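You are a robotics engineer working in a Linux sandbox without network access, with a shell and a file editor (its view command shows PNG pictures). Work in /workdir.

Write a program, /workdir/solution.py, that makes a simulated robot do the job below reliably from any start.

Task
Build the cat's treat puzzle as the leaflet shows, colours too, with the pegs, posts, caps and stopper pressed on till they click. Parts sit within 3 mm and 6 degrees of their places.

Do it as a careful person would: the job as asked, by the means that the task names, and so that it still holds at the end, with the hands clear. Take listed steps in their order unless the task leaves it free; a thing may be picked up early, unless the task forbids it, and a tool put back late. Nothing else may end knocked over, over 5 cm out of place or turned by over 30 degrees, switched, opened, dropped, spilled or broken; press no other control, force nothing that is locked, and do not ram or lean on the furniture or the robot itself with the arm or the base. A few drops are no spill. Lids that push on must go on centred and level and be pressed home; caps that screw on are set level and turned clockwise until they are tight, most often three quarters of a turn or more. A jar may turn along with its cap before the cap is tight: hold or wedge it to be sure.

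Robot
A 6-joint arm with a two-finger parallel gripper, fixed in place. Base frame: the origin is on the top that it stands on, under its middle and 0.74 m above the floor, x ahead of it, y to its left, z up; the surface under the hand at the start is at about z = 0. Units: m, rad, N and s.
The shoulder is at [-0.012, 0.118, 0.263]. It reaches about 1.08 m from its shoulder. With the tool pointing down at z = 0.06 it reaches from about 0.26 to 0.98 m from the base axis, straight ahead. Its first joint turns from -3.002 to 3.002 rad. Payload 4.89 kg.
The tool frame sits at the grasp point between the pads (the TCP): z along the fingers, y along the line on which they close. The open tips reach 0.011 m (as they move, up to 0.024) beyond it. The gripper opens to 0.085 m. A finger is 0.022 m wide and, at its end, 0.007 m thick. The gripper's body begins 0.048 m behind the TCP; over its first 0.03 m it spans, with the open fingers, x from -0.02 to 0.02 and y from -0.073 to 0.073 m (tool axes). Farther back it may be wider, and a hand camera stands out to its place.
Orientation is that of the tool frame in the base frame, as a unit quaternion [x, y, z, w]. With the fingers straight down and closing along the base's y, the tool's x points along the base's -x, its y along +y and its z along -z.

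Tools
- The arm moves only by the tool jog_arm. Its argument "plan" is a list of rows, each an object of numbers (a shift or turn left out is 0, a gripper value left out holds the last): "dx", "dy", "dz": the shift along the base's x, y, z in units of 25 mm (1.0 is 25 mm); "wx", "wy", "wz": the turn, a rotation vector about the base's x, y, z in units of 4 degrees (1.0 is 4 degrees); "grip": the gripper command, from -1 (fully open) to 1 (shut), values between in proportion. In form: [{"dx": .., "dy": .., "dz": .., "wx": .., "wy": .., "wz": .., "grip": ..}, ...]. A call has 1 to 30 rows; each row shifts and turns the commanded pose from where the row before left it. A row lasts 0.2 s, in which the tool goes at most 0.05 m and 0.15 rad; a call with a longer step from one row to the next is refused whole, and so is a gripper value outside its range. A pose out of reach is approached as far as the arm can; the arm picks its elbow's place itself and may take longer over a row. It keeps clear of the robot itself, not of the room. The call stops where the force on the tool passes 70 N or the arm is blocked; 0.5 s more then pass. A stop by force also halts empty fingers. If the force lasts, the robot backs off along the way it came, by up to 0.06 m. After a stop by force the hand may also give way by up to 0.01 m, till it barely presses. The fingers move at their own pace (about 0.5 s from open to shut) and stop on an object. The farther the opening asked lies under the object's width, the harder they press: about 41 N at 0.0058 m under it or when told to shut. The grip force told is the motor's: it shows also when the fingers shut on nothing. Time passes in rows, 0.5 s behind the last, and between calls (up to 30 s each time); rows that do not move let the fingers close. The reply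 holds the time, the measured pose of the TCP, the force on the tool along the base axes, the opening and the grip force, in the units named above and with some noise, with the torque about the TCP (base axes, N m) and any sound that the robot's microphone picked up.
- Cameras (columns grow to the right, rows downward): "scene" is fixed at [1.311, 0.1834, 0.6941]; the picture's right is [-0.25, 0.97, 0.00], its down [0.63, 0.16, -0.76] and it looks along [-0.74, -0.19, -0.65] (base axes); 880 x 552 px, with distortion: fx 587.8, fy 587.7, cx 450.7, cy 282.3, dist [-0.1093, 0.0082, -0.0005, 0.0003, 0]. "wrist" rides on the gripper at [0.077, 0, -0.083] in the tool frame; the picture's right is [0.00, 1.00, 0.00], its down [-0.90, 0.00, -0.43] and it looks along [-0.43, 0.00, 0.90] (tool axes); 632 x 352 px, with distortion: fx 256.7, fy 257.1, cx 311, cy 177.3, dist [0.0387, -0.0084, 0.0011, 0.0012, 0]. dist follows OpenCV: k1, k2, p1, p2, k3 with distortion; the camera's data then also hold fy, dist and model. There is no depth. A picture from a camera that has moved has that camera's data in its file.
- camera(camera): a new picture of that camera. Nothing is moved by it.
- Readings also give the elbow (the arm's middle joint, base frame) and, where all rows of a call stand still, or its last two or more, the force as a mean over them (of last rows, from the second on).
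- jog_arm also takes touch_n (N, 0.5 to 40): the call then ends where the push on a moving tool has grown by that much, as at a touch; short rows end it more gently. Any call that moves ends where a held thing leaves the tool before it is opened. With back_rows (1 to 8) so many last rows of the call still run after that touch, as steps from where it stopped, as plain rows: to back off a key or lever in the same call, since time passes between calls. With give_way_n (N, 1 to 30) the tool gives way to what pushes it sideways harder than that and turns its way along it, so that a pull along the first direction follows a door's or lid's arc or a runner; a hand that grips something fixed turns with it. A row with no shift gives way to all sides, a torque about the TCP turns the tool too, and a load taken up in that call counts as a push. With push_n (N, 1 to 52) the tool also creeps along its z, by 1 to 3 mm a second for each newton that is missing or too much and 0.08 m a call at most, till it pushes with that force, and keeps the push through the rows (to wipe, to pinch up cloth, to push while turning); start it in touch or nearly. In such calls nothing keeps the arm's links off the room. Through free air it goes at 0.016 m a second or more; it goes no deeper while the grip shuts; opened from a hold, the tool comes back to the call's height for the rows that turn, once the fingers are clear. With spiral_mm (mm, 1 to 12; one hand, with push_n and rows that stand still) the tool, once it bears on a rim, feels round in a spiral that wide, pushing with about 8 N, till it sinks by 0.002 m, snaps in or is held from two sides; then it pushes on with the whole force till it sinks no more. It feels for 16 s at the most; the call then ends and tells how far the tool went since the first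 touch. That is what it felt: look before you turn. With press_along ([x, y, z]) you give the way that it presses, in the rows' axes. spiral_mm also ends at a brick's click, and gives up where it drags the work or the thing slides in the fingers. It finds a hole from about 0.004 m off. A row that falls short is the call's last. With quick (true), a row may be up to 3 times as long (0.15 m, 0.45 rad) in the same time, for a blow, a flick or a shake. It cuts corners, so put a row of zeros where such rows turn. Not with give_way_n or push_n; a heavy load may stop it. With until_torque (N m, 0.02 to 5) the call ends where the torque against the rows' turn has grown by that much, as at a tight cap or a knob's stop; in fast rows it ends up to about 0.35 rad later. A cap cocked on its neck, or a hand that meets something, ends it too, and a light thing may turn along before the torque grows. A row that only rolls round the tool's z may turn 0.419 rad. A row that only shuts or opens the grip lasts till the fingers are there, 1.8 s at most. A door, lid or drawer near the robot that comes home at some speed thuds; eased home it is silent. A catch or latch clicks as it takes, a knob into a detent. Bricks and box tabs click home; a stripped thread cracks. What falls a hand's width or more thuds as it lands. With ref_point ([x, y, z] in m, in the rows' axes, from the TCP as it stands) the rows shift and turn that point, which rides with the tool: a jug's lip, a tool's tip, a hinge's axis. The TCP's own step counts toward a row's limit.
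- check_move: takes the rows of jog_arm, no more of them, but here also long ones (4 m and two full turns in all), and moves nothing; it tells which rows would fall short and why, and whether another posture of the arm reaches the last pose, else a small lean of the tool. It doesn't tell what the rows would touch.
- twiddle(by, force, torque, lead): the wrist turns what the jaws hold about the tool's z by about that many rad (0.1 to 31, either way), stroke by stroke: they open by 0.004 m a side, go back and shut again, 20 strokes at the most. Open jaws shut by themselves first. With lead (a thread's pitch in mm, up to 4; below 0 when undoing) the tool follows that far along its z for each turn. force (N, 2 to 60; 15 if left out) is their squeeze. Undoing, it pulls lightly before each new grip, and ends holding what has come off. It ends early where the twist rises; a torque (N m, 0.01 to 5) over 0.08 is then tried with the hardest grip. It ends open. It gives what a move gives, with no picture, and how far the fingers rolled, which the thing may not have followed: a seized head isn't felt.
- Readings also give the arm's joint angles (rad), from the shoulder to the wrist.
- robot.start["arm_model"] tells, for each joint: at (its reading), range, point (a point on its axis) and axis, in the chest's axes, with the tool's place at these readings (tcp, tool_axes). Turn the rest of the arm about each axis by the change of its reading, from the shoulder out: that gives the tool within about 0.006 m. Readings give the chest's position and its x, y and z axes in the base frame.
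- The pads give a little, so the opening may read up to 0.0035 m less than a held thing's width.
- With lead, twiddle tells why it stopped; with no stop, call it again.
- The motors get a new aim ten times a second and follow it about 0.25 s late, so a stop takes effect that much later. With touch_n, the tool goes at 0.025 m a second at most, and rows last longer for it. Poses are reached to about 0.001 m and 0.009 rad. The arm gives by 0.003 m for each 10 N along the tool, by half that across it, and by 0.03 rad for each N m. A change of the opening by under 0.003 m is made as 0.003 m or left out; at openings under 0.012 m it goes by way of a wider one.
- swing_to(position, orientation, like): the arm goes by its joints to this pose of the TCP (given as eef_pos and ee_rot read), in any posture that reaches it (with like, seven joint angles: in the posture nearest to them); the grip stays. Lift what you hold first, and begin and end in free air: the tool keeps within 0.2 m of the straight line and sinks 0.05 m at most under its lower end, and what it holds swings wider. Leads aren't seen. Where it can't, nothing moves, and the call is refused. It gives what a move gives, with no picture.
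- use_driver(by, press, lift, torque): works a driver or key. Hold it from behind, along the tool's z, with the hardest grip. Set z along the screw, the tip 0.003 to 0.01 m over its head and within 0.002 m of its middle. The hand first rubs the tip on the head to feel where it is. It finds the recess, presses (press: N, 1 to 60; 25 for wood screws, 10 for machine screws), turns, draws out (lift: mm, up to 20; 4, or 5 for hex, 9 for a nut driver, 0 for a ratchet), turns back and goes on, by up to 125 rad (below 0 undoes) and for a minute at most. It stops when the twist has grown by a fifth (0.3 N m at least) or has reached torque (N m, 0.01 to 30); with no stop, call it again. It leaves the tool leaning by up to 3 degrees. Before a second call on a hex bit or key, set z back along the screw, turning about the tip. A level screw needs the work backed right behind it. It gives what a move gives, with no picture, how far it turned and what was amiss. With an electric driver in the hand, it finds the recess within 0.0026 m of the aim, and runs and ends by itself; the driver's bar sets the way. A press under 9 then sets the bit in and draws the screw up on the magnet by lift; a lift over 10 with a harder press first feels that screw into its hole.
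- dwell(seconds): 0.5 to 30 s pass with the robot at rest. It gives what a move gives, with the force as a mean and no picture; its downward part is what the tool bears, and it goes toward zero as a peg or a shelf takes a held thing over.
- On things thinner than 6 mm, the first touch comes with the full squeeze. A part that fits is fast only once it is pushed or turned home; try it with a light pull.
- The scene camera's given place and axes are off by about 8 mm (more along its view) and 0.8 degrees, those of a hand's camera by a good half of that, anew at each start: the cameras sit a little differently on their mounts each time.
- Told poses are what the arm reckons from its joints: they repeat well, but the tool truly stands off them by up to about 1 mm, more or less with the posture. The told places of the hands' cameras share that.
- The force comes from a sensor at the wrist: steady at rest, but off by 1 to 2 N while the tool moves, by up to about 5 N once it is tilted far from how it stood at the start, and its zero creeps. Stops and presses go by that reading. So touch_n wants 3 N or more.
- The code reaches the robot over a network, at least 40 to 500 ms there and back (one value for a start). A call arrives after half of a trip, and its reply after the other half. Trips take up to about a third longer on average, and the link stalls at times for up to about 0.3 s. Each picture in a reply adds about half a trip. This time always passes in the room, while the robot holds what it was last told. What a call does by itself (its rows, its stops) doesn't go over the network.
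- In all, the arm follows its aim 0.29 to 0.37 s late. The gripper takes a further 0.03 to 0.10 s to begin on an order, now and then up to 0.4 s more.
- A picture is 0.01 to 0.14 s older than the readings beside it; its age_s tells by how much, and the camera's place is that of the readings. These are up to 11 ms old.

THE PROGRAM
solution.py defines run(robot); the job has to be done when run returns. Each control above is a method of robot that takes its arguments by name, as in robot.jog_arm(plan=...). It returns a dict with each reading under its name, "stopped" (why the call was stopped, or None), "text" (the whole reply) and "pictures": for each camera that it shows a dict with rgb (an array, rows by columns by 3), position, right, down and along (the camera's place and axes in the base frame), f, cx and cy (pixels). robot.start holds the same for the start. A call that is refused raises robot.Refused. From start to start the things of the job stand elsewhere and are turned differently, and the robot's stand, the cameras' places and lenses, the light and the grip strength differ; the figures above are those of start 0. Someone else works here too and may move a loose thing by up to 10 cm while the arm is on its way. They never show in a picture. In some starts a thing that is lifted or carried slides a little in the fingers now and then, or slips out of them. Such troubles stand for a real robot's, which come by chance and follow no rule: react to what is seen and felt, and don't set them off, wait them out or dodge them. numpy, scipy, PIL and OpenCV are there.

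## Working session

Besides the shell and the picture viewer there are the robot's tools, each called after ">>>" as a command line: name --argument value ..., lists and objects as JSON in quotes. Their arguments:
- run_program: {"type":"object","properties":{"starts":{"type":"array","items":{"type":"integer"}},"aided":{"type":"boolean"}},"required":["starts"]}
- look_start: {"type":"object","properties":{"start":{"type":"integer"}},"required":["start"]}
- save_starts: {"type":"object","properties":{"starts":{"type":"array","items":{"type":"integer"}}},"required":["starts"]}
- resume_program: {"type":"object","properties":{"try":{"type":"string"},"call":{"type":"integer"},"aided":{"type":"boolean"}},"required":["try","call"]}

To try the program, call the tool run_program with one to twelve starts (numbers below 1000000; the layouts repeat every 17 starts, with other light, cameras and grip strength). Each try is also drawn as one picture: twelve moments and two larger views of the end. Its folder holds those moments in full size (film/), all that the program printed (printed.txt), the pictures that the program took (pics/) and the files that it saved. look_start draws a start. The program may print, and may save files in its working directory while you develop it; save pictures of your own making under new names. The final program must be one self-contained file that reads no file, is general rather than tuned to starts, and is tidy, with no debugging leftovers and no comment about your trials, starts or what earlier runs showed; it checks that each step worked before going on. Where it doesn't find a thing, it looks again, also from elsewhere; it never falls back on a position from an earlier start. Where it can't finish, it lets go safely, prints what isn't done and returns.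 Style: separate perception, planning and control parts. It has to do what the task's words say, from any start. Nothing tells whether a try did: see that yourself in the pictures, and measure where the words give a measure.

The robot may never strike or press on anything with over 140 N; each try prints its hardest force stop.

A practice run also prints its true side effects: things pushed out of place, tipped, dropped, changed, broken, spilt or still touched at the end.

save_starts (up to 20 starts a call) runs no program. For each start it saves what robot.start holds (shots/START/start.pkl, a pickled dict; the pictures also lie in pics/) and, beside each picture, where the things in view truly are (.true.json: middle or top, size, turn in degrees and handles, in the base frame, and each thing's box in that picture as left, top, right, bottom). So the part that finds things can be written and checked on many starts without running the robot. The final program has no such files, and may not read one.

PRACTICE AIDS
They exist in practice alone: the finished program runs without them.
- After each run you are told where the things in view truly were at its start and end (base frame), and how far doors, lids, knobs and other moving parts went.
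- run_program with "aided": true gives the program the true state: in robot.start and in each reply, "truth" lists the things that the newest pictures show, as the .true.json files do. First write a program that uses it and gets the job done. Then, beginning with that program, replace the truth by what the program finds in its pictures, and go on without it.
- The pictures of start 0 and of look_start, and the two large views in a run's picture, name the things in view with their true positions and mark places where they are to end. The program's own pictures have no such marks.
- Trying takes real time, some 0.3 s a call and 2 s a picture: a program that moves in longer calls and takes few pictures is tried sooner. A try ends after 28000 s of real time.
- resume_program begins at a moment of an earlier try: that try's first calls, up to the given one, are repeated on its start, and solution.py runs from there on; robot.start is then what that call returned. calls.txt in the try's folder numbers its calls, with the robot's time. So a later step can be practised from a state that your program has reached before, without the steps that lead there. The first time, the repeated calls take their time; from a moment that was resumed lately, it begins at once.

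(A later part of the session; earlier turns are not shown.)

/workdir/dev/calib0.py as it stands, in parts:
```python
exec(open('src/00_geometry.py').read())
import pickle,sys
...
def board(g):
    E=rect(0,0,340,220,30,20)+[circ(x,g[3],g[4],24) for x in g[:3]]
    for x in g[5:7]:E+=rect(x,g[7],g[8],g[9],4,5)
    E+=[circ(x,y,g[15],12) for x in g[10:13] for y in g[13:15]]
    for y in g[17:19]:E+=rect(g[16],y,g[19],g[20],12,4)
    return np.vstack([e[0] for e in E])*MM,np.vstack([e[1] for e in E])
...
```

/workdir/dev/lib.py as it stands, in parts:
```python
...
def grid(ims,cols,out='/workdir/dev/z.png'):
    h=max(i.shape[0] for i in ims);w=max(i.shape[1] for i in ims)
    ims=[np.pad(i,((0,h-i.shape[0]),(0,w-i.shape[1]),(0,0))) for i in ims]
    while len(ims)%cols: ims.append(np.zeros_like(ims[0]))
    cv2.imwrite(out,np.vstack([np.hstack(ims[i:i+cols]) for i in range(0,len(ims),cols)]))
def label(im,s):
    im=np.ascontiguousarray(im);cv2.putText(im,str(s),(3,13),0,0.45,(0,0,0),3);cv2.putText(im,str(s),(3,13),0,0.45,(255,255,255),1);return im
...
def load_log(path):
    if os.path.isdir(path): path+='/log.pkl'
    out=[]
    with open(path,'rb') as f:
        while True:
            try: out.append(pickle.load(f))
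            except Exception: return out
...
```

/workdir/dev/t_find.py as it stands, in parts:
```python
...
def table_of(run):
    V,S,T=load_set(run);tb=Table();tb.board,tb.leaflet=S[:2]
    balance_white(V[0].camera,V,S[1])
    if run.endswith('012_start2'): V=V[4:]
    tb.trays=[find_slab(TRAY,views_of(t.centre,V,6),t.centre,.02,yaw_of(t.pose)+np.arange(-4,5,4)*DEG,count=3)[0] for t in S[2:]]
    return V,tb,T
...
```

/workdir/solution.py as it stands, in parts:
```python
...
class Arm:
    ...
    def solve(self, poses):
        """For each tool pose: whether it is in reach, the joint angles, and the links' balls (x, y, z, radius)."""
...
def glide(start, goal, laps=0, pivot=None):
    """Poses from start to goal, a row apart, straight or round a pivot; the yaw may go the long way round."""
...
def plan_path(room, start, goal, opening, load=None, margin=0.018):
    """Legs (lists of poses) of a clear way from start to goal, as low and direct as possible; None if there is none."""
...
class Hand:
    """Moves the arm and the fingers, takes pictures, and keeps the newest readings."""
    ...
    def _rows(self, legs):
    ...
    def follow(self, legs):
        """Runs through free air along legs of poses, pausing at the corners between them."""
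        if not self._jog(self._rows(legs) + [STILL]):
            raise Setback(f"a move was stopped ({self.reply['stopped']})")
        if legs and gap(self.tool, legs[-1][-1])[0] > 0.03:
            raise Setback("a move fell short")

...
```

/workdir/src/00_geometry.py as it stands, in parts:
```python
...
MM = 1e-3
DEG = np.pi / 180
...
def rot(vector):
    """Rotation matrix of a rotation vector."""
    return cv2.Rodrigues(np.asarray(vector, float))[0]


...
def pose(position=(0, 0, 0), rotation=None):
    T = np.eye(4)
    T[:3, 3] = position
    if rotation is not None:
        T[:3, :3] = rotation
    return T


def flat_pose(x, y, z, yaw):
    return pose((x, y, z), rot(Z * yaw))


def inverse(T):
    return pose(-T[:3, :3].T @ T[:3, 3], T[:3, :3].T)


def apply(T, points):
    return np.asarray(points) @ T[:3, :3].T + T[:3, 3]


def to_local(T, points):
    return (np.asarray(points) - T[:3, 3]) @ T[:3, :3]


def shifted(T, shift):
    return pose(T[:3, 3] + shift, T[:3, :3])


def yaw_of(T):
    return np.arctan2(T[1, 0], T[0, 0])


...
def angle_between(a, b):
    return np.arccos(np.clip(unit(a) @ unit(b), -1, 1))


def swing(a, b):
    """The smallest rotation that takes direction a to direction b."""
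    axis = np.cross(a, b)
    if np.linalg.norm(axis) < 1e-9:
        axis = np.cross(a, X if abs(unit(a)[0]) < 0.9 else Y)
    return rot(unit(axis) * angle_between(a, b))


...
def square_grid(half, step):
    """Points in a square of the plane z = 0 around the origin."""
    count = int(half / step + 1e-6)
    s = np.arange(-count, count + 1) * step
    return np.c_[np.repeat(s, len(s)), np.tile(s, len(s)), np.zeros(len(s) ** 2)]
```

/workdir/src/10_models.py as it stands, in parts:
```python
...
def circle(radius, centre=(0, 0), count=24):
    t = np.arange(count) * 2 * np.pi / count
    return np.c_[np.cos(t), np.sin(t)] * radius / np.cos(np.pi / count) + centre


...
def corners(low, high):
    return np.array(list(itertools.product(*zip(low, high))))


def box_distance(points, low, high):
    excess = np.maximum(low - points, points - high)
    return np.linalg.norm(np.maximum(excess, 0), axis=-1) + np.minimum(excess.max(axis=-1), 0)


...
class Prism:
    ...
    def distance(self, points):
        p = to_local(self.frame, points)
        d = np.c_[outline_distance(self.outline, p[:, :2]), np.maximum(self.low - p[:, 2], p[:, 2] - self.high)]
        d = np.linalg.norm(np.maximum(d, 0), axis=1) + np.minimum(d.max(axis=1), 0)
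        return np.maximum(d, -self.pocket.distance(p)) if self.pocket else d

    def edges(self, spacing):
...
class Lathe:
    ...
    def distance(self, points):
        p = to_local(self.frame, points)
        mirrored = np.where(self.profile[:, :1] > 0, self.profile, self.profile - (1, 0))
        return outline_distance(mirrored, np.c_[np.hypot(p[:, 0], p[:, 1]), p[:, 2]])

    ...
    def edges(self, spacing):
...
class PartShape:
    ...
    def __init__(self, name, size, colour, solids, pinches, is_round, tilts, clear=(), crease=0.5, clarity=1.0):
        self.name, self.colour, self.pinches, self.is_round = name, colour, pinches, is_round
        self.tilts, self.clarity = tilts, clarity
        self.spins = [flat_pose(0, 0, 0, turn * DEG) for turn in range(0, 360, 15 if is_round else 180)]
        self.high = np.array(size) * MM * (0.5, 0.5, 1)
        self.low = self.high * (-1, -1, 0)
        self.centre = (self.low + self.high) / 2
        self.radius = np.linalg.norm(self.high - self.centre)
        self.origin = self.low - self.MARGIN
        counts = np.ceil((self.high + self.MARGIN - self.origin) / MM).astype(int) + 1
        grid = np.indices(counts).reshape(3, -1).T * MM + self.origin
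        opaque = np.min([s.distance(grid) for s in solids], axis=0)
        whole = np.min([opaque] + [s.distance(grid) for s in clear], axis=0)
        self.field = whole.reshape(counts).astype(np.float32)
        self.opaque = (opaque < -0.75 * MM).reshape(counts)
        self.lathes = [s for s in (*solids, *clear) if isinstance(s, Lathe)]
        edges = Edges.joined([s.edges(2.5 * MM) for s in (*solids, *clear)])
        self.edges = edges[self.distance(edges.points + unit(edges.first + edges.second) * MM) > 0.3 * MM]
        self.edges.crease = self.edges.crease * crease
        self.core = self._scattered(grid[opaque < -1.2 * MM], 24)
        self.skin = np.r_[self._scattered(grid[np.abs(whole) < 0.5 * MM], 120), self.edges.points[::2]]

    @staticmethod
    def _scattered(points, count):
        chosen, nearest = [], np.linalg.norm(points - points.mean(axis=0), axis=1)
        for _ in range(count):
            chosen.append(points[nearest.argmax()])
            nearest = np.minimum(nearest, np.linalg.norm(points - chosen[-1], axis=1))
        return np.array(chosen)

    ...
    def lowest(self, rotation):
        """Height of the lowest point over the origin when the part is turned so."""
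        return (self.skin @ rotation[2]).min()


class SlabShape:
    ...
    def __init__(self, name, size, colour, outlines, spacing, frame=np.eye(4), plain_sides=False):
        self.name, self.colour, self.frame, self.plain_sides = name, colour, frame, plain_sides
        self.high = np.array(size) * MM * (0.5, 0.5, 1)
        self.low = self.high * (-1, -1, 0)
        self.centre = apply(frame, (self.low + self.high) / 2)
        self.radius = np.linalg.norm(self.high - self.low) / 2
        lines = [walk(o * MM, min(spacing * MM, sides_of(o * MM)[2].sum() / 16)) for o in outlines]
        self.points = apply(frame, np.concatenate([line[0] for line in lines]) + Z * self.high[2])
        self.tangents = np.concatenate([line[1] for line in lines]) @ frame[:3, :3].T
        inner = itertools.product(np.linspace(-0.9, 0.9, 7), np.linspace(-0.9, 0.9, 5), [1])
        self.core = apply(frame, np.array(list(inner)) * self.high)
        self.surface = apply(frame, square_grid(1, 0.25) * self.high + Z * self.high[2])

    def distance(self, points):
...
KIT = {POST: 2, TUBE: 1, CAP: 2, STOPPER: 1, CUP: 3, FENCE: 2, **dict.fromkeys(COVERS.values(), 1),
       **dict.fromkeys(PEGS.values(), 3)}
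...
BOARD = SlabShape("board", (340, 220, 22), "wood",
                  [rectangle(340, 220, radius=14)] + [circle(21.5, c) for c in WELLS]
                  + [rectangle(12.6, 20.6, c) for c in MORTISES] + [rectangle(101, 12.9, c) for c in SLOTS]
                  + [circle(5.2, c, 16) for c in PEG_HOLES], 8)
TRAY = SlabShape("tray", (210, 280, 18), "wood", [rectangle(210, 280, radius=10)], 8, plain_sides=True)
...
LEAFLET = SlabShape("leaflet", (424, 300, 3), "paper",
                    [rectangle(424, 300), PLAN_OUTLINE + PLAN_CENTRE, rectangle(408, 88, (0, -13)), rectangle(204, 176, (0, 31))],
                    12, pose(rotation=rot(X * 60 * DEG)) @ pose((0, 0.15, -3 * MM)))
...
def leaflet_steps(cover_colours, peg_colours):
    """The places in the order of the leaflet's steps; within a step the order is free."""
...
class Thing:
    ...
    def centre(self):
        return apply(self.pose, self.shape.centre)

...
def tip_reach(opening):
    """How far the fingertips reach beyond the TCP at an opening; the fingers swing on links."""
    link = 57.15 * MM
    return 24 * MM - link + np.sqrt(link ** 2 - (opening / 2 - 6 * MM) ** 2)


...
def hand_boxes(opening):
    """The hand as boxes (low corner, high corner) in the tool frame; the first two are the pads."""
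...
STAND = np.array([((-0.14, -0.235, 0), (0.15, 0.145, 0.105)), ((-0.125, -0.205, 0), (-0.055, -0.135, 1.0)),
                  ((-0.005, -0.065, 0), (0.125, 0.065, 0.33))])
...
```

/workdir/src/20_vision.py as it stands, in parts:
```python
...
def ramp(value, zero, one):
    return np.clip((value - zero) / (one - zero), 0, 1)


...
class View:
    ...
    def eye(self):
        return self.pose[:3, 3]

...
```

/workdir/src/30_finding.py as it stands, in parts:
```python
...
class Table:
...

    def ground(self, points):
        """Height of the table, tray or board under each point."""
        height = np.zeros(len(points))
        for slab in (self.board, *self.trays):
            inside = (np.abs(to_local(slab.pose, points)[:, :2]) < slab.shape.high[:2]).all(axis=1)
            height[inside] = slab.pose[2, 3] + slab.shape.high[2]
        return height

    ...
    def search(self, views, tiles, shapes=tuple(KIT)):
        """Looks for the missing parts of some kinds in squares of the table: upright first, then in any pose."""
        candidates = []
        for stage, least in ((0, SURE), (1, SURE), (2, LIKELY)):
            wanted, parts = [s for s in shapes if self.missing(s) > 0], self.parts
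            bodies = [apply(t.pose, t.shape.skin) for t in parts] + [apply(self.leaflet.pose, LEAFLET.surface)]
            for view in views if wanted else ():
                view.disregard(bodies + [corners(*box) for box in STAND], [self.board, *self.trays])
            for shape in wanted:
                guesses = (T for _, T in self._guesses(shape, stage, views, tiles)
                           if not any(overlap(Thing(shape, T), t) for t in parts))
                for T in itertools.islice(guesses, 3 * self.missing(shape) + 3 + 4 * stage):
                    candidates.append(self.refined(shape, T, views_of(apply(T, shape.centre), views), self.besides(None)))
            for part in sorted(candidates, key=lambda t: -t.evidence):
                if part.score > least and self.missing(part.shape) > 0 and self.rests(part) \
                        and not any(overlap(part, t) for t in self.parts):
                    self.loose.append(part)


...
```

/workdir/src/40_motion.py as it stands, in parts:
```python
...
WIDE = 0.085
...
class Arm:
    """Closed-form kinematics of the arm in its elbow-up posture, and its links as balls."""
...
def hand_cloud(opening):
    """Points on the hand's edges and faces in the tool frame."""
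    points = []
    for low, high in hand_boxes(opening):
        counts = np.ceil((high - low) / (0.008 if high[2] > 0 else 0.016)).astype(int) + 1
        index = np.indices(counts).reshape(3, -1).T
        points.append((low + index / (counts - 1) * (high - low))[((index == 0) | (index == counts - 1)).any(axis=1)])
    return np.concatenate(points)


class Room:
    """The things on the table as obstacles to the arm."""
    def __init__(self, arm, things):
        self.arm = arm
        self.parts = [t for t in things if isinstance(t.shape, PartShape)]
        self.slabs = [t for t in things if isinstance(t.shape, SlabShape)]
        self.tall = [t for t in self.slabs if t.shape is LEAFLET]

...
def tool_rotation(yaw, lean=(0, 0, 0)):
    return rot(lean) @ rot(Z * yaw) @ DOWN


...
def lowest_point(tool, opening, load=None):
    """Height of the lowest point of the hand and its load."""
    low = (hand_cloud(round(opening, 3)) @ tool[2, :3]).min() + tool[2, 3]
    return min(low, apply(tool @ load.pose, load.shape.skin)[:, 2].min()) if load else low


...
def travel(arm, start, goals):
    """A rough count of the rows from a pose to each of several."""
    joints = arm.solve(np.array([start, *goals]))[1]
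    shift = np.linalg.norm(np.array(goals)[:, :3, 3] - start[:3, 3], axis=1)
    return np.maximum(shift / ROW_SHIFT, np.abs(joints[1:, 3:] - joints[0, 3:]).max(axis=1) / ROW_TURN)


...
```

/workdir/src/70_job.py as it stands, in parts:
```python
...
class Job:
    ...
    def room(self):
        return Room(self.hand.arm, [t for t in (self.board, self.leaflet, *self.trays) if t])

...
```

```bash
cd /workdir && export OMP_NUM_THREADS=1 && python - <<'E'
p='src/10_models.py';s=open(p).read()
s=s.replace('''        self.skin = np.r_[self._scattered(grid[np.abs(whole) < 0.5 * MM], 120), self.edges.points[::2]]
''','''        self.surface = grid[np.abs(whole) < 0.55 * MM]
        self.skin = np.r_[self._scattered(self.surface, 120), self.edges.points[::2]]
''')
s=s.replace('''        self.surface = apply(frame, square_grid(1, 0.25) * self.high + Z * self.high[2])
''','''        self.surface = apply(frame, square_grid(1, 0.02) * self.high + Z * self.high[2])
        self.outline = np.c_[outlines[0] * MM, np.full(len(outlines[0]), self.high[2])]
''')
open(p,'w').write(s)
p='src/00_geometry.py';s=open(p).read()
s=s.rstrip('\n')+'''


def lattice(low, high, step):
    """Points at equal steps in a box, laid out from its middle."""
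    middle, counts = np.add(low, high) / 2, (np.subtract(high, low) / 2 / step + 1e-6).astype(int)
    return middle + (np.indices(2 * counts + 1).reshape(3, -1).T - counts) * step

'''
open(p,'w').write(s)
p='src/30_finding.py';s=open(p).read()
s=s.replace("[apply(self.leaflet.pose, LEAFLET.surface)]","[apply(self.leaflet.pose, LEAFLET.surface[::20])]")
open(p,'w').write(s)
E
cat > src/50_grasps.py <<'E'


# ======================================================================================
# Planning: how to take a part and how to set it down
# ======================================================================================

MOST_LEAN = 62 * DEG
GAPS_TO_TAKE = ((8 * MM, 0.0), (5 * MM, 0.35), (3 * MM, 1.0))       # beside each pad, with its cost
GAPS_TO_LEAVE = ((5 * MM, 0.0), (2.5 * MM, 0.4))


class Relief:
    """The heights of things round some points, grown by several margins: what a hand from above has to clear."""
    MARGINS = np.array([(0, -0.5), (1, 1), (2.5, 2), (4.5, 3.5), (8, 6)])       # sideways and upward, mm
    COSTS = np.array([np.inf, 6.0, 2.4, 1.1, 0.4, 0.0])

    def __init__(self, things, points):
        self.corner = points[:, :2].min(axis=0) - 0.24
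        self.size = ((np.ptp(points[:, :2], axis=0) + 0.48) / MM).astype(int)
        height = np.zeros(self.size[::-1], np.float32)
        plates = [apply(t.pose, t.shape.outline) for t in things if t.shape in (BOARD, TRAY)]
        plates += [corners(low, high)[1::2] for low, high in STAND]
        for plate in sorted(plates, key=lambda plate: plate[0, 2]):
            cells = np.round((plate[:, :2] - self.corner) / MM).astype(np.int32)
            cv2.fillConvexPoly(height, cv2.convexHull(cells), float(plate[0, 2]))
        for thing in things:
            if thing.shape not in (BOARD, TRAY):
                surface, layer = apply(thing.pose, thing.shape.surface), np.zeros_like(height)
                np.maximum.at(layer.ravel(), self._cells(surface), surface[:, 2])
                height = np.maximum(height, cv2.dilate(layer, np.ones((13, 13))) if thing.shape is LEAFLET else layer)
        height[[0, -1]] = height[:, [0, -1]] = 0
        self.grown = np.array([cv2.dilate(height, self._disc(r)).ravel() + up * MM for r, up in self.MARGINS], np.float32)

    @staticmethod
    def _disc(radius):
        steps = np.arange(-int(radius), int(radius) + 1)
        return (np.hypot(*np.meshgrid(steps, steps)) <= radius + 0.01).astype(np.uint8)

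    def _cells(self, points):
        u, v = (np.clip((points[..., k] - self.corner[k]) / MM + 0.5, 0, self.size[k] - 1).astype(np.int32) for k in (0, 1))
        return v * self.size[0] + u

    def tightness(self, tools, opening):
        """For each tool pose, a cost for how near the hand comes to anything."""
        cloud, level = hand_cloud(round(opening, 3)).astype(np.float32), np.full(len(tools), len(self.MARGINS))
        for piece in (cloud[cloud[:, 2] > 0], cloud[cloud[:, 2] <= 0]):
            alive = np.flatnonzero(level)
            for rows in np.array_split(alive, len(alive) // 500 + 1):
                T = tools[rows].astype(np.float32)
                points = piece @ T[:, :3, :3].transpose(0, 2, 1) + T[:, None, :3, 3]
                cells = self._cells(points)
                i, j = np.nonzero(points[..., 2] < self.grown[-1, cells])
                np.minimum.at(level, rows[i], (points[i, j, 2] > self.grown[:, cells[i, j]]).sum(axis=0))
        return self.COSTS[level]


@dataclass(eq=False)
class Grasps:
    """Ways to hold a part by one pinch: tool poses in the part's frame, and their costs."""
    pinch: Pinch
    poses: np.ndarray
    costs: np.ndarray


def pad_contact(patch, tips, x, z):
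    """For pads with their tips at some points: the extent of a patch that they cover, and its middle across the pad."""
    u, v = (patch @ x)[None] - (tips @ x)[:, None], (tips @ z)[:, None] - (patch @ z)[None]
    covered = (np.abs(u) < 9.6 * MM) & (v > 1.4 * MM) & (v < 34 * MM)
    share = covered / np.maximum(covered.sum(axis=1, keepdims=True), 1)
    middle = share @ patch
    return np.sqrt(12 * np.maximum(share @ (patch ** 2).sum(axis=1) - (middle ** 2).sum(axis=1), 0)), (share * u).sum(axis=1), middle


@functools.lru_cache(maxsize=None)
def grasps_of(pinch):
    low, high = np.array(pinch.low) * MM, np.array(pinch.high) * MM
    endwise, beyond = pinch.line[2] != 0, 13 * MM * (1 - np.abs(pinch.line))
    step = 1.5 * MM if np.prod(np.sort(high - low)[1:]) < 100 * MM ** 2 else 3 * MM
    patch, tips = lattice(low, high, step * 2 / 3), lattice(low - beyond, high + beyond, step)
    wanted = min(20 * MM, 0.9 * np.linalg.norm(high - low))
    poses, costs = [], []
    for pitch in [0] if endwise else np.arange(-120, 121, 5) * DEG:
        z = rot(pinch.line * pitch) @ (X if endwise else -Z)
        R = np.c_[np.cross(pinch.line, z), pinch.line, z]
        extent, aside, middle = pad_contact(patch, tips, R[:, 0], z)
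        lack = np.maximum(1 - extent / wanted, 0)
        cost = pinch.penalty + 4 * lack + 50 * np.abs(aside) + 30 * np.hypot(*middle[:, :2].T) + 0.3 * (pitch != 0) + abs(pitch)
        poses += [pose(tip - tip_reach(pinch.width * MM) * z, R) for tip in tips[lack < 0.62]]
        costs += list(cost[lack < 0.62])
    return Grasps(pinch, np.array(poses), np.array(costs))


def straddles(part, tool, width, opening):
    """Whether only the pads meet a part when the hand comes down over it and closes."""
    skin = apply(part.pose, part.shape.surface[::5])
    for rise, spread_to in [(0, width + 4 * MM)] + [(h * MM, opening) for h in (0, 8, 18, 30, 45)]:
        boxes = hand_boxes(round(spread_to, 4))[:, :, None]
        if box_distance(to_local(tool, skin - rise * Z), boxes[:, 0], boxes[:, 1]).min() < 1.0 * MM:
            return False
    return True


@dataclass(eq=False)
class Goal:
    """A pose to bring a part into: its place on the board, or a free spot."""
    pose: np.ndarray
    place: Place = None
    cost: float = 0.0


@dataclass(eq=False)
class Stop:
    """A pose of the hand at which it closes on a part or lets go of it."""
    cost: float
    part: Thing
    pinch: Pinch
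    tool: np.ndarray
    opening: float
    goal: Goal

    def hover(self, tool=None):
        """The pose over this one in which the fingertips clear the part."""
        tool = self.tool if tool is None else tool
        top = apply(self.part.pose, self.part.shape.skin)[:, 2].max()
        return shifted(tool, Z * max(top + 0.012 - lowest_point(tool, self.opening), 0.02))


def stop_costs(room, relief, tools, width, gaps):
    """The cost of stopping in each of some tool poses with a part between the pads, and the best opening there."""
    lean = np.arccos(np.clip(-tools[:, 2, 2], -1, 1))
    cost, opening = np.where(lean < MOST_LEAN, 0.5 * lean + 5 * np.abs(tools[:, 2, 1]), np.inf), np.zeros(len(tools))
    alive = np.flatnonzero(np.isfinite(cost))
    shut = relief.tightness(tools[alive], width)
    cost[alive[np.isinf(shut)]] = np.inf
    alive, shut = alive[np.isfinite(shut)], shut[np.isfinite(shut)]
    if len(alive):
        openings = [min(width + 2 * side, WIDE) for side, _ in gaps]
        options = np.array([np.maximum(relief.tightness(tools[alive], o), shut) + extra for o, (_, extra) in zip(openings, gaps)])
        arm_room = np.minimum(room.arm_room(tools[alive]), room.arm_room(tools[alive] + pose(0.07 * Z) - np.eye(4)))
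        cost[alive] += options.min(axis=0) + np.where(arm_room > 0.004, 2 * ramp(arm_room, 0.04, 0), np.inf)
        opening[alive] = np.array(openings)[options.argmin(axis=0)]
    return cost, opening


def plan_pickups(room, start, part, goals):
    """Stops at which a part can be taken so that it can be left at one of some goals; the best come first."""
    if not goals:
        return
    goal_poses, goal_costs = np.array([g.pose for g in goals]), np.array([g.cost for g in goals])
    here, there = Relief(room.things, part.centre[None]), Relief(room.things, goal_poses[:, :3, 3])
    frame = part.pose
    if part.shape.is_round and 3 * DEG < part.tilt < 177 * DEG:
        frame = pose(frame[:3, 3], swing(frame[:3, 1], np.cross(Z, frame[:3, 2])) @ frame[:3, :3])
        frame = part.pose @ flat_pose(0, 0, 0, yaw_of(inverse(part.pose) @ frame))
    frames = frame @ np.array(part.shape.spins)
    batches = []
    for grasps in map(grasps_of, part.shape.pinches):
        leans = [np.arccos(np.clip(-T[:, 2, :3] @ grasps.poses[:, :3, 2].T, -1, 1)) for T in (frames, goal_poses)]
        first, last = (np.where(lean < MOST_LEAN, 0.5 * lean, np.inf) for lean in leans)
        bound = grasps.costs + first + 5 * np.abs(frames[:, 2, :3] @ grasps.pinch.line)[:, None] + (last + goal_costs[:, None]).min(axis=0)
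        order = np.argsort(bound, axis=None)[:min(np.isfinite(bound).sum(), 20000)]
        batches += [(bound.flat[order[k]], grasps, np.unravel_index(order[k:k + 400], bound.shape)) for k in range(0, len(order), 400)]
    found, endings = [], {}
    for bound, grasps, (spins, picks) in sorted(batches, key=lambda batch: batch[0]) + [(np.inf, None, (None, None))]:
        while found and found[0].cost <= bound + 0.3:
            stop = found.pop(0)
            if straddles(stop.part, stop.tool, stop.pinch.width * MM, stop.opening):
                yield stop
        if grasps is None:
            return
        width, tools = grasps.pinch.width * MM, frames[spins] @ grasps.poses[picks]
        costs, openings = stop_costs(room, here, tools, width, GAPS_TO_TAKE)
        usable = np.flatnonzero(costs < Relief.COSTS[1])
        for k in usable[np.argsort(costs[usable] + grasps.costs[picks[usable]])[:25]]:
            if (grasps, picks[k]) not in endings:
                ends = goal_poses @ grasps.poses[picks[k]]
                leaving = stop_costs(room, there, ends, width, GAPS_TO_LEAVE)[0]
                endings[grasps, picks[k]] = ends, np.where(leaving < Relief.COSTS[1], leaving + goal_costs, np.inf)
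            ends, leaving = endings[grasps, picks[k]]
            if np.isfinite(leaving).any():
                leaving = leaving + 0.01 * travel(room.arm, tools[k], ends)
                cost = grasps.costs[picks[k]] + costs[k] + leaving.min() + 0.01 * travel(room.arm, start, tools[k:k + 1])[0]
                found.append(Stop(cost, Thing(part.shape, frames[spins[k]]), grasps.pinch, tools[k], openings[k], goals[leaving.argmin()]))
        found.sort(key=lambda stop: stop.cost)


def plan_deliveries(room, start, load, pinch, goals):
    """Stops at which a held part (a Thing in the tool frame) is at one of some goals; the best come first."""
    if not goals:
        return
    goal_poses, width = np.array([g.pose for g in goals]), pinch.width * MM
    tools = goal_poses @ inverse(load.pose)
    costs, openings = stop_costs(room, Relief(room.things, goal_poses[:, :3, 3]), tools, width, GAPS_TO_LEAVE)
    costs += np.array([g.cost for g in goals]) + 0.01 * travel(room.arm, start, tools)
    for k in np.argsort(costs)[:np.isfinite(costs).sum()]:
        yield Stop(costs[k], Thing(load.shape, goal_poses[k]), pinch, tools[k], openings[k], goals[k])


def home_goals(table, shape, places):
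    """The poses in which a part sits in one of some places, if no other loose part lies there."""
    goals = []
    for place in places:
        home = Thing(shape, table.board.pose @ place.pose)
        if place.shape is shape and not table.in_the_way(home):
            goals += [Goal(home.pose @ spin, place) for spin in shape.spins]
    return goals


def parking_goals(shape, spots, most_tilt=np.pi):
    """The poses in which a part can be put down at some free spots; the nearer upright, the better."""
    goals = []
    axes = [Y, -Y] if shape.is_round else [Y, -Y, X, -X]
    for (rank, spot), tilt, turn in itertools.product(enumerate(spots), shape.tilts, range(0, 360, 30)):
        for axis in (axes if tilt else axes[:1]) if tilt * DEG <= most_tilt else ():
            R = rot(Z * turn * DEG) @ rot(axis * tilt * DEG)
            goals.append(Goal(pose(spot - R @ shape.centre * (1, 1, 0) - Z * shape.lowest(R), R), None, 0.2 * rank + tilt / 25))
    return goals


def plan_presses(room, start, part):
    """Tool poses in which the shut fingertips stand on the middle of a seated part; the best come first."""
    top = apply(part.pose, Z * part.shape.high[2])
    yaws = yaw_of(part.pose) + np.arange(0, 360, 15) * DEG
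    tools = np.array([pose(top + Z * tip_reach(0), tool_rotation(yaw)) for yaw in yaws])
    costs = stop_costs(room, Relief(room.things, top[None]), tools + pose(-2 * MM * Z) - np.eye(4), 0.0, [(0.0, 0.0)])[0]
    costs += 0.03 * travel(room.arm, start, tools) + (0 if part.shape.is_round else np.abs(np.cos(yaws - yaws[0])))
    return tools[np.argsort(costs)[:np.isfinite(costs).sum()]]
E
python - <<'E'
p='/workdir/src/40_motion.py';s=open(p).read()
s=s.replace("        self.arm = arm\n        self.parts","        self.arm, self.things = arm, things\n        self.parts")
s=s.replace("(0.008 if high[2] > 0 else 0.016)","(0.006 if high[2] > 0 else 0.012)")
s=s.rstrip('\n')+'\n'
open(p,'w').write(s)
p='/workdir/src/30_finding.py';s=open(p).read()
s=s.replace('''    def ground(self, points):''','''    def in_the_way(self, part):
        """The loose parts that would hinder a part's being lowered into a pose."""
        way = np.concatenate([apply(part.pose, part.shape.skin) + Z * rise for rise in (0.008, 0.02, 0.035)])
        return [t for t in self.loose if t.distance(way).min() < 1.5 * MM]

    def ground(self, points):''')
open(p,'w').write(s)
E
cat > dev/t_plan.py <<'E'
exec(open('/workdir/dev/t_find.py').read().split("if __name__")[0])
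SH={s.name:s for s in KIT}
for run in sys.argv[1:]:
    V,tb,T=table_of(run);L=load_log(run);r=L[0][2];arm=Arm(r['arm_model'],np.array(r['chest position']))
    tb.loose=[Thing(SH[n],p) for n,p in pickle.load(open(run+'/found.pkl','rb'))]
    start=V[-1].tool;print('==',run)
    for step in leaflet_steps(['red','yellow','blue'],['orange','teal','orange','teal','orange','teal']):
        todo=list(step)
        for part in sorted([p for p in tb.loose if any(pl.shape is p.shape for pl in step)],key=lambda p:-p.tilt):
            tb.loose.remove(part);room=Room(arm,tb.parts+tb.slabs);t0=time.time()
            st=next(plan_pickups(room,start,part,home_goals(tb,part.shape,todo)),None);how='direct'
            if st is None:
                how='PARK';tr=max(tb.trays,key=lambda t:min([np.linalg.norm(t.centre-p.centre) for p in tb.loose]+[1]))
                st=next(plan_pickups(room,start,part,parking_goals(part.shape,[apply(tr.pose,(0,0,.018))])),None)
            if st is None: print('  NONE',part.shape.name,round(part.tilt/DEG),'%.1fs'%(time.time()-t0))
            else:
                G=inverse(st.part.pose)@st.tool;end=st.goal.pose@G
                if part.tilt>.1 or st.cost>1.5 or how!='direct' or os.environ.get('ALL'): print('  ',how,part.shape.name,'tilt',round(part.tilt/DEG),'cost %.1f'%st.cost,'w',st.pinch.width,'open',round(st.opening*1e3),'tip',apply(G,Z*tip_reach(st.pinch.width*MM))*1e3,'lean',round(angle_between(st.tool[:3,2],-Z)/DEG),round(angle_between(end[:3,2],-Z)/DEG),'camup',st.tool[2,0]>0,st.goal.place and st.goal.place.spot,'%.1fs'%(time.time()-t0))
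            pl=st.goal.place if st and st.goal.place else [p for p in todo if p.shape is part.shape][0]
            todo.remove(pl);tb.seated[pl]=pl.pose
E
ALL=1 python dev/t_plan.py runs/012_start15; python dev/t_plan.py runs/012_start{2,4,7,13,16}
```

```text
== runs/012_start15
   direct post tilt 0 cost 0.2 w 12 open 28 tip [-0.  -0.  62.5] lean 0 0 camup True (140, 56, 8) 0.5s
   direct post tilt 0 cost 0.3 w 12 open 28 tip [ 0.  -3.  68.5] lean 0 0 camup True (70, 56, 8) 0.2s
   direct tube tilt 0 cost 0.2 w 32.4 open 48 tip [ 0. -0. 40.] lean 0 0 camup False (105, 56, 37.3) 0.5s
  NONE cap 180 0.3s
   direct cap tilt 0 cost 1.5 w 37 open 53 tip [-0.   0.   6.7] lean 0 0 camup True (140, 56, 88) 0.2s
   direct stopper tilt 0 cost 6.1 w 32 open 48 tip [-0.  -0.   8.5] lean 0 0 camup False (105, 56, 94.3) 0.6s
   direct cup tilt 0 cost 1.3 w 42 open 58 tip [ 0. -0. 17.] lean 0 0 camup True (-128, 62, 10) 2.4s
   direct cup tilt 0 cost 1.3 w 42 open 58 tip [-0. -0. 17.] lean 0 0 camup False (-62, 62, 10) 2.3s
   direct cup tilt 0 cost 1.3 w 42 open 58 tip [ 0.  0. 17.] lean 0 0 camup False (4, 62, 10) 2.3s
   direct yellow cover tilt 0 cost 0.5 w 14 open 30 tip [ 0. -0. 13.] lean 0 0 camup False (-62, 62, 37) 0.6s
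   direct blue cover tilt 0 cost 0.5 w 14 open 30 tip [-0. -0. 13.] lean 0 0 camup True (4, 62, 37) 0.8s
   direct red cover tilt 0 cost 0.6 w 14 open 30 tip [-0. -0. 13.] lean 0 0 camup False (-128, 62, 37) 0.9s
   direct fence tilt 0 cost 0.2 w 12 open 28 tip [ 0.   0.  24.5] lean 0 0 camup False (78, -78, 10) 0.4s
   direct fence tilt 0 cost 0.3 w 12 open 28 tip [ 3.  -0.  30.5] lean 0 0 camup True (78, -26, 10) 0.2s
   PARK tall peg tilt 93 cost 7.2 w 60 open 66 tip [ 3.   1.5 30. ] lean 3 0 camup False None 1.2s
   direct short peg tilt 88 cost 6.7 w 18 open 28 tip [-0.   0.  24.5] lean 38 50 camup True (-138, -76, 10) 1.5s
   direct tall peg tilt 0 cost 0.1 w 18 open 34 tip [ 0.  0. 33.] lean 0 0 camup False (-92, -76, 10) 0.3s
   direct tall peg tilt 0 cost 0.2 w 18 open 34 tip [ 0.  0. 33.] lean 0 0 camup False (-46, -22, 10) 0.2s
   direct short peg tilt 0 cost 1.0 w 18 open 34 tip [-1.5 -0.  18.5] lean 0 0 camup False (-46, -76, 10) 2.3s
   direct short peg tilt 0 cost 1.3 w 18 open 34 tip [-0.  0. 17.] lean 0 0 camup True (-92, -22, 10) 2.3s
== runs/012_start2
   direct cap tilt 0 cost 1.5 w 37 open 53 tip [-0.   0.   6.7] lean 0 0 camup False (140, 56, 88) 0.4s
   direct cap tilt 0 cost 1.6 w 37 open 53 tip [ 0.  -0.   6.7] lean 0 0 camup True (70, 56, 88) 0.3s
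   direct stopper tilt 0 cost 6.1 w 32 open 48 tip [0.  0.  8.5] lean 0 0 camup False (105, 56, 94.3) 0.5s
   direct blue cover tilt 51 cost 4.6 w 14 open 30 tip [-7.5 -0.  22. ] lean 12 50 camup False (4, 62, 37) 3.5s
   PARK tall peg tilt 95 cost 5.7 w 60 open 76 tip [ 1.5  0.  30. ] lean 5 0 camup True None 0.9s
   PARK short peg tilt 86 cost 7.1 w 40 open 56 tip [ 1.5 -7.5 20. ] lean 4 0 camup True None 0.9s
== runs/012_start4
   direct tube tilt 0 cost 1.9 w 32.4 open 48 tip [ 4.5 -0.  43. ] lean 25 25 camup False (105, 56, 37.3) 1.6s
   direct cap tilt 0 cost 1.5 w 37 open 53 tip [-0.  -0.   6.7] lean 0 0 camup False (140, 56, 88) 0.2s
   direct cap tilt 0 cost 1.5 w 37 open 53 tip [0.  0.  6.7] lean 0 0 camup False (70, 56, 88) 0.2s
   direct stopper tilt 0 cost 6.1 w 32 open 48 tip [-0.   0.   8.5] lean 0 0 camup True (105, 56, 94.3) 0.5s
   PARK cup tilt 0 cost 0.9 w 42 open 58 tip [ 1.5 -0.  11. ] lean 10 10 camup False None 1.6s
   direct red cover tilt 0 cost 7.0 w 44 open 60 tip [0. 0. 5.] lean 15 15 camup False (-128, 62, 37) 6.6s
   PARK short peg tilt 90 cost 5.9 w 40 open 56 tip [ 1.5  6.  20. ] lean 0 0 camup True None 0.9s
   PARK short peg tilt 88 cost 5.4 w 40 open 56 tip [-0.  0. 20.] lean 2 0 camup False None 0.5s
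== runs/012_start7
   direct cap tilt 0 cost 1.5 w 37 open 53 tip [-0.   0.   6.7] lean 0 0 camup True (140, 56, 88) 0.3s
   direct cap tilt 0 cost 1.5 w 37 open 53 tip [ 0.  -0.   6.7] lean 0 0 camup False (70, 56, 88) 0.3s
   direct stopper tilt 0 cost 6.1 w 32 open 48 tip [ 0.  -0.   8.5] lean 0 0 camup True (105, 56, 94.3) 0.5s
   direct cup tilt 0 cost 2.4 w 42 open 58 tip [-0. -0. 17.] lean 0 0 camup True (-62, 62, 10) 2.4s
   PARK red cover tilt 0 cost 5.6 w 44 open 60 tip [-4.5 -0.   6.5] lean 15 15 camup True None 14.3s
   PARK blue cover tilt 0 cost 4.3 w 44 open 60 tip [-3.  -0.   6.5] lean 10 10 camup True None 21.1s
   PARK short peg tilt 92 cost 5.3 w 40 open 56 tip [ 1.5  4.5 20. ] lean 2 0 camup True None 0.7s
   PARK tall peg tilt 91 cost 7.7 w 60 open 66 tip [ 0.  -1.5 30. ] lean 30 0 camup False None 1.8s
   PARK short peg tilt 89 cost 6.6 w 40 open 56 tip [  4.5 -12.   20. ] lean 1 0 camup False None 0.9s
== runs/012_start13
   direct tube tilt 0 cost 8.5 w 32.4 open 48 tip [ 0.  -7.5 63. ] lean 45 45 camup False (105, 56, 37.3) 4.7s
   direct cap tilt 0 cost 1.6 w 37 open 53 tip [ 0.  -0.   6.7] lean 0 0 camup True (70, 56, 88) 0.2s
   direct cap tilt 0 cost 1.6 w 37 open 53 tip [0.  0.  6.7] lean 0 0 camup False (140, 56, 88) 0.2s
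   direct stopper tilt 0 cost 6.1 w 32 open 48 tip [-0.   0.   8.5] lean 0 0 camup True (105, 56, 94.3) 0.5s
   direct cup tilt 32 cost 4.7 w 42 open 58 tip [-9. -0. 20.] lean 2 30 camup False (-128, 62, 10) 2.0s
   direct blue cover tilt 0 cost 2.6 w 14 open 30 tip [ 9.  0. 13.] lean 0 0 camup False (4, 62, 37) 7.2s
   direct fence tilt 0 cost 1.7 w 12 open 28 tip [ 3.   0.  27.5] lean 25 25 camup False (78, -78, 10) 0.9s
== runs/012_start16
   direct cap tilt 4 cost 2.1 w 37 open 53 tip [-0.   0.   9.7] lean 4 0 camup True (70, 56, 88) 0.3s
   direct cap tilt 0 cost 1.6 w 37 open 53 tip [0.  0.  6.7] lean 0 0 camup True (140, 56, 88) 0.2s
   direct stopper tilt 0 cost 6.1 w 32 open 48 tip [ 0.  -0.   8.5] lean 0 0 camup False (105, 56, 94.3) 0.6s
   direct cup tilt 0 cost 1.5 w 42 open 58 tip [ 0. -0. 17.] lean 0 0 camup False (-62, 62, 10) 2.6s
   direct blue cover tilt 41 cost 4.5 w 14 open 30 tip [-6.   0.  23.5] lean 19 60 camup True (4, 62, 37) 3.7s
   direct fence tilt 0 cost 2.3 w 12 open 28 tip [ 3.   0.  27.5] lean 25 25 camup False (78, -78, 10) 2.0s
   PARK tall peg tilt 91 cost 6.8 w 60 open 70 tip [ 3.  -7.5 30. ] lean 1 0 camup False None 0.8s
   direct short peg tilt 91 cost 6.1 w 18 open 34 tip [ 1.5  0.  24.5] lean 41 50 camup False (-138, -76, 10) 1.0s
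```

```bash
cd /workdir && export OMP_NUM_THREADS=1 && cat > dev/a.py <<'E'
exec(open('/workdir/dev/t_find.py').read().split("if __name__")[0])
SH={s.name:s for s in KIT}
ims=[]
for n,names in ((7,('red cover','blue cover')),(4,('cup','red cover')),(13,('tube',)),(15,('cap',))):
    run='runs/012_start%d'%n
    V,tb,T=table_of(run);L=load_log(run);r=L[0][2];arm=Arm(r['arm_model'],np.array(r['chest position']))
    tb.loose=[Thing(SH[n],p) for n,p in pickle.load(open(run+'/found.pkl','rb'))]
    for part in [p for p in tb.loose if p.shape.name in names]:
        room=Room(arm,[t for t in tb.parts+tb.slabs if t is not part]);rel=Relief(room.things,part.centre[None])
        tools=np.array([pose(part.centre+Z*.025,tool_rotation(y*DEG)) for y in range(0,360,30)])
        print(n,part.shape.name,part.centre,'arm',room.arm_room(tools)*1e3,'\n    rel',rel.tightness(tools,.03))
        im=cv2.applyColorMap(np.clip(rel.grown[0].reshape(rel.size[::-1])*2500,0,255).astype(np.uint8),cv2.COLORMAP_TURBO)[::-1].copy();cv2.circle(im,(240,240),4,(255,255,255),-1)
        if room.arm_room(tools).min()<.03 or part.tilt>1: ims.append(label(im,f'{n} {part.shape.name}'))
grid(ims,3)
E
python dev/a.py
```

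```text
7 red cover [ 0.11 -0.3   0.01] arm [-3.88 -3.88 -3.88 -3.88 -3.88 -3.88 -3.88 -3.88 -3.88 -3.88 -3.88 -3.88] 
    rel [inf inf 0.4 0.  0.  inf inf inf 0.4 0.  0.  inf]
7 blue cover [ 0.09 -0.38  0.03] arm [-8.94 -8.94 -8.94 -8.94 -8.94 -8.94 -8.94 -8.94 -8.94 -8.94 -8.94 -8.94] 
    rel [0. 0. 0. 0. 0. 0. 0. 0. 0. 0. 0. 0.]
4 cup [ 0.43 -0.22  0.03] arm [   59.95    59.95    59.95    59.95 -1000.      59.95    59.95    59.95    59.95    59.95    59.95    59.95] 
    rel [0. 0. 0. 0. 0. 0. 0. 0. 0. 0. 0. 0.]
4 cup [ 0.38 -0.27  0.03] arm [   55.52    55.52    55.52    55.52 -1000.      55.52    55.52    55.52    55.52    55.52    55.52    55.52] 
    rel [0. 0. 0. 0. 0. 0. 0. 0. 0. 0. 0. 0.]
4 cup [ 0.21 -0.23  0.02] arm [-1000. -1000. -1000. -1000. -1000. -1000. -1000. -1000. -1000. -1000. -1000. -1000.] 
    rel [2.4 2.4 inf inf 1.1 0.4 2.4 2.4 inf inf 1.1 0.4]
4 red cover [ 0.24 -0.16  0.01] arm [-1000. -1000. -1000. -1000. -1000. -1000. -1000. -1000. -1000. -1000. -1000. -1000.] 
    rel [0. 0. 0. 0. 0. 0. 0. 0. 0. 0. 0. 0.]
13 tube [ 0.89 -0.49  0.05] arm [-1000. -1000. -1000. -1000. -1000. -1000. -1000. -1000. -1000. -1000. -1000. -1000.] 
    rel [0. 0. 0. 0. 0. 0. 0. 0. 0. 0. 0. 0.]
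15 cap [0.69 0.12 0.01] arm [   77.52    77.52    77.52    77.52    77.52    77.52 -1000.      77.52    77.52    77.52    77.52    77.52] 
    rel [inf 0.4 0.4 inf inf inf inf 0.4 0.4 inf inf inf]
15 cap [0.78 0.21 0.02] arm [   94.32    94.32    94.32    94.32    94.32    94.32 -1000.      94.32    94.32    94.32    94.32    94.32] 
    rel [0. 0. 0. 0. 0. 0. 0. 0. 0. 0. 0. 0.]
```

View /workdir/dev/z.png

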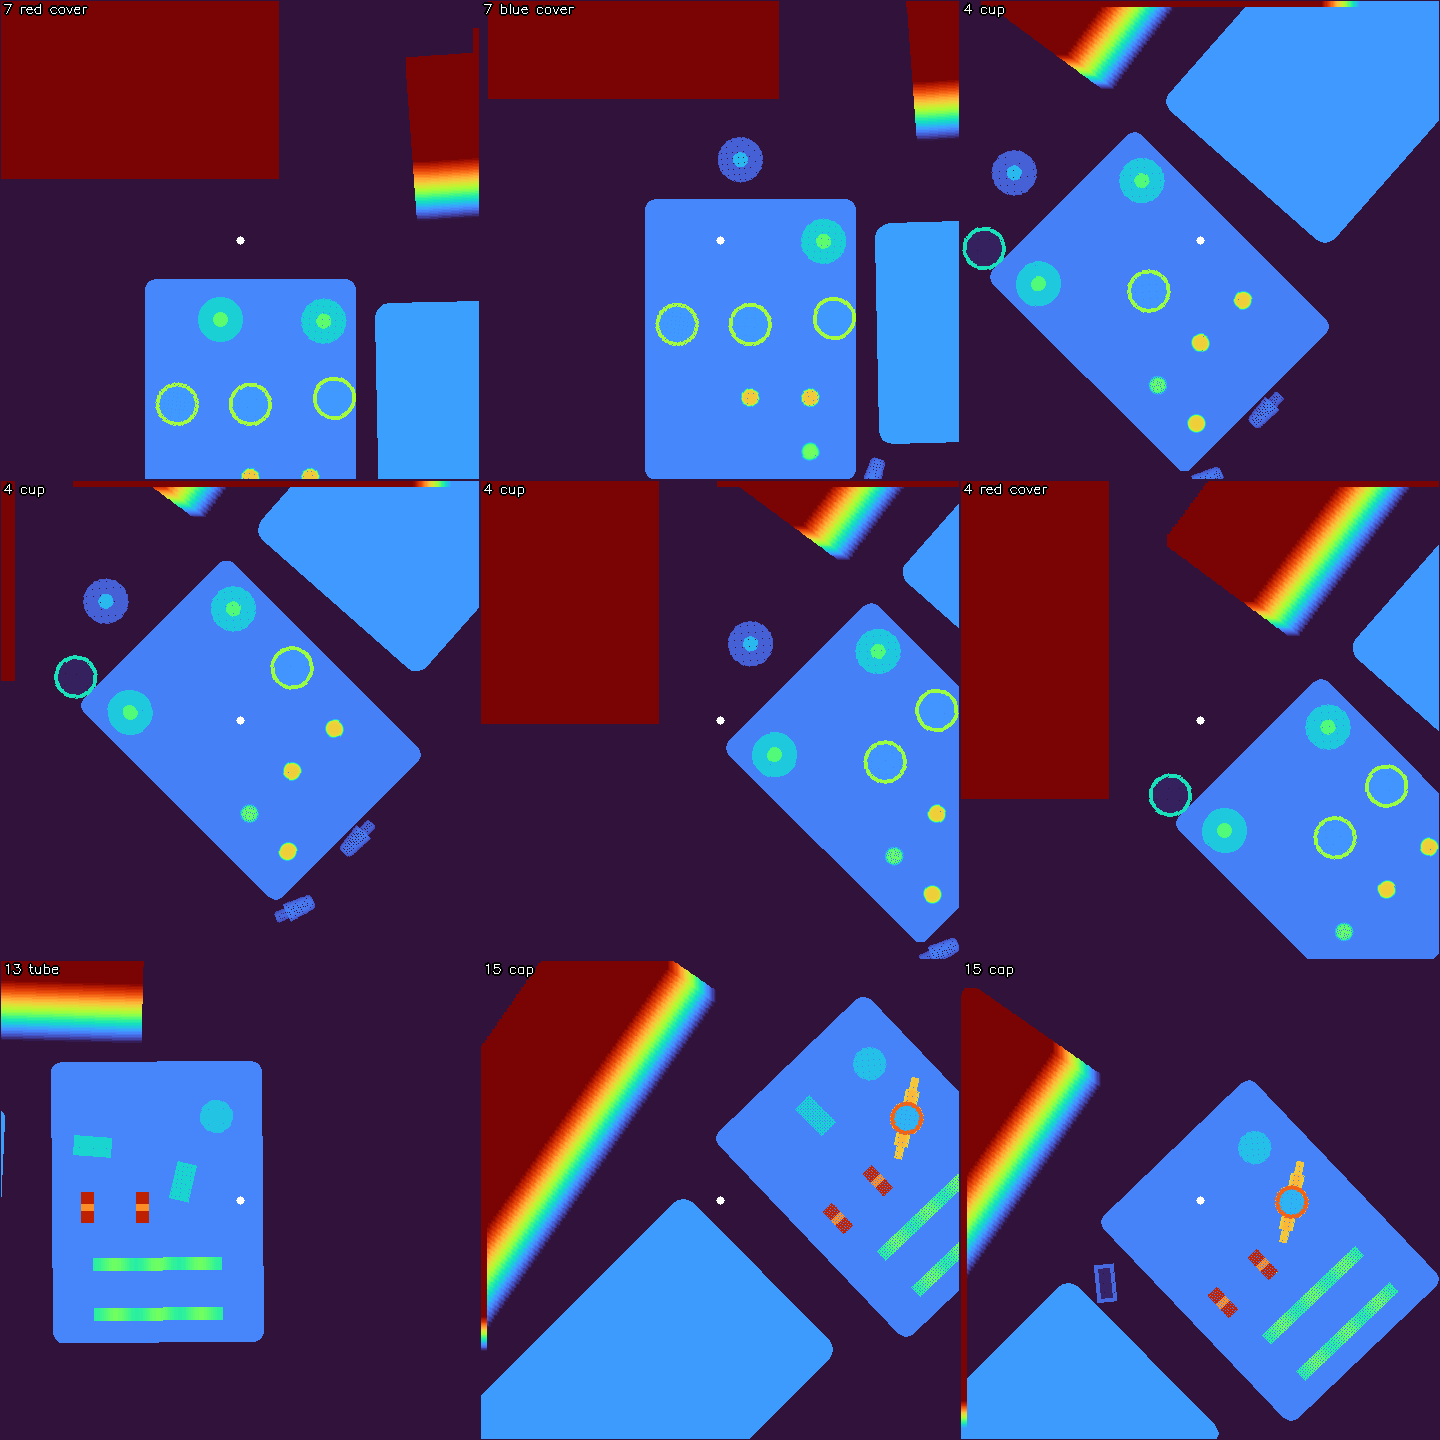

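```bash
cd /workdir && export OMP_NUM_THREADS=1 && cat > dev/x1.py <<'E'


def run(robot):
    np.set_printoptions(suppress=True, linewidth=200, precision=2)
    h=Hand(robot);room=Room(h.arm,[])
    print(h.arm.shoulder,h.arm.range.T,h.arm.upper,h.arm.fore,h.arm.offset,h.arm.wrist,h.arm.hand)
    h.follow([glide(h.tool, shifted(h.tool, Z * .1))])
    h.follow(plan_path(room,h.tool,pose((.45,-.35,.3),tool_rotation(0)),WIDE))
    tests=[((.21,-.23,.045),y,(0,0,0)) for y in (0,90,180,270)]+[((.24,-.16,.04),y,(0,0,0)) for y in (0,90,180,270)]+[((.11,-.30,.04),y,(0,0,0)) for y in (0,180)]+[((.09,-.38,.055),y,(0,0,0)) for y in (0,180)]
    tests+=[((x,-.49,.085),0,(0,0,0)) for x in (.85,.87,.89,.91)]+[((x,-.1,.04),90,(0,0,0)) for x in (.28,.26,.24,.22)]+[((x,-.33,.04),90,(0,0,0)) for x in (.08,.06,.04)]
    for p,y,lean in tests:
        T=pose(p,tool_rotation(y*DEG,lean));up=shifted(T,Z*.15)
        r=robot.check_move(plan=h._rows([[up,T]]))
        f,j,_=h.arm.solve([T]);print(p,y,f,j[0],room.arm_room([T])*1e3,'|',r.get('would fall short') and r['text'][:330].replace('\n',' '))
E
cat src/[0-6]*.py dev/x1.py > solution.py
```

```text
(no output)
```

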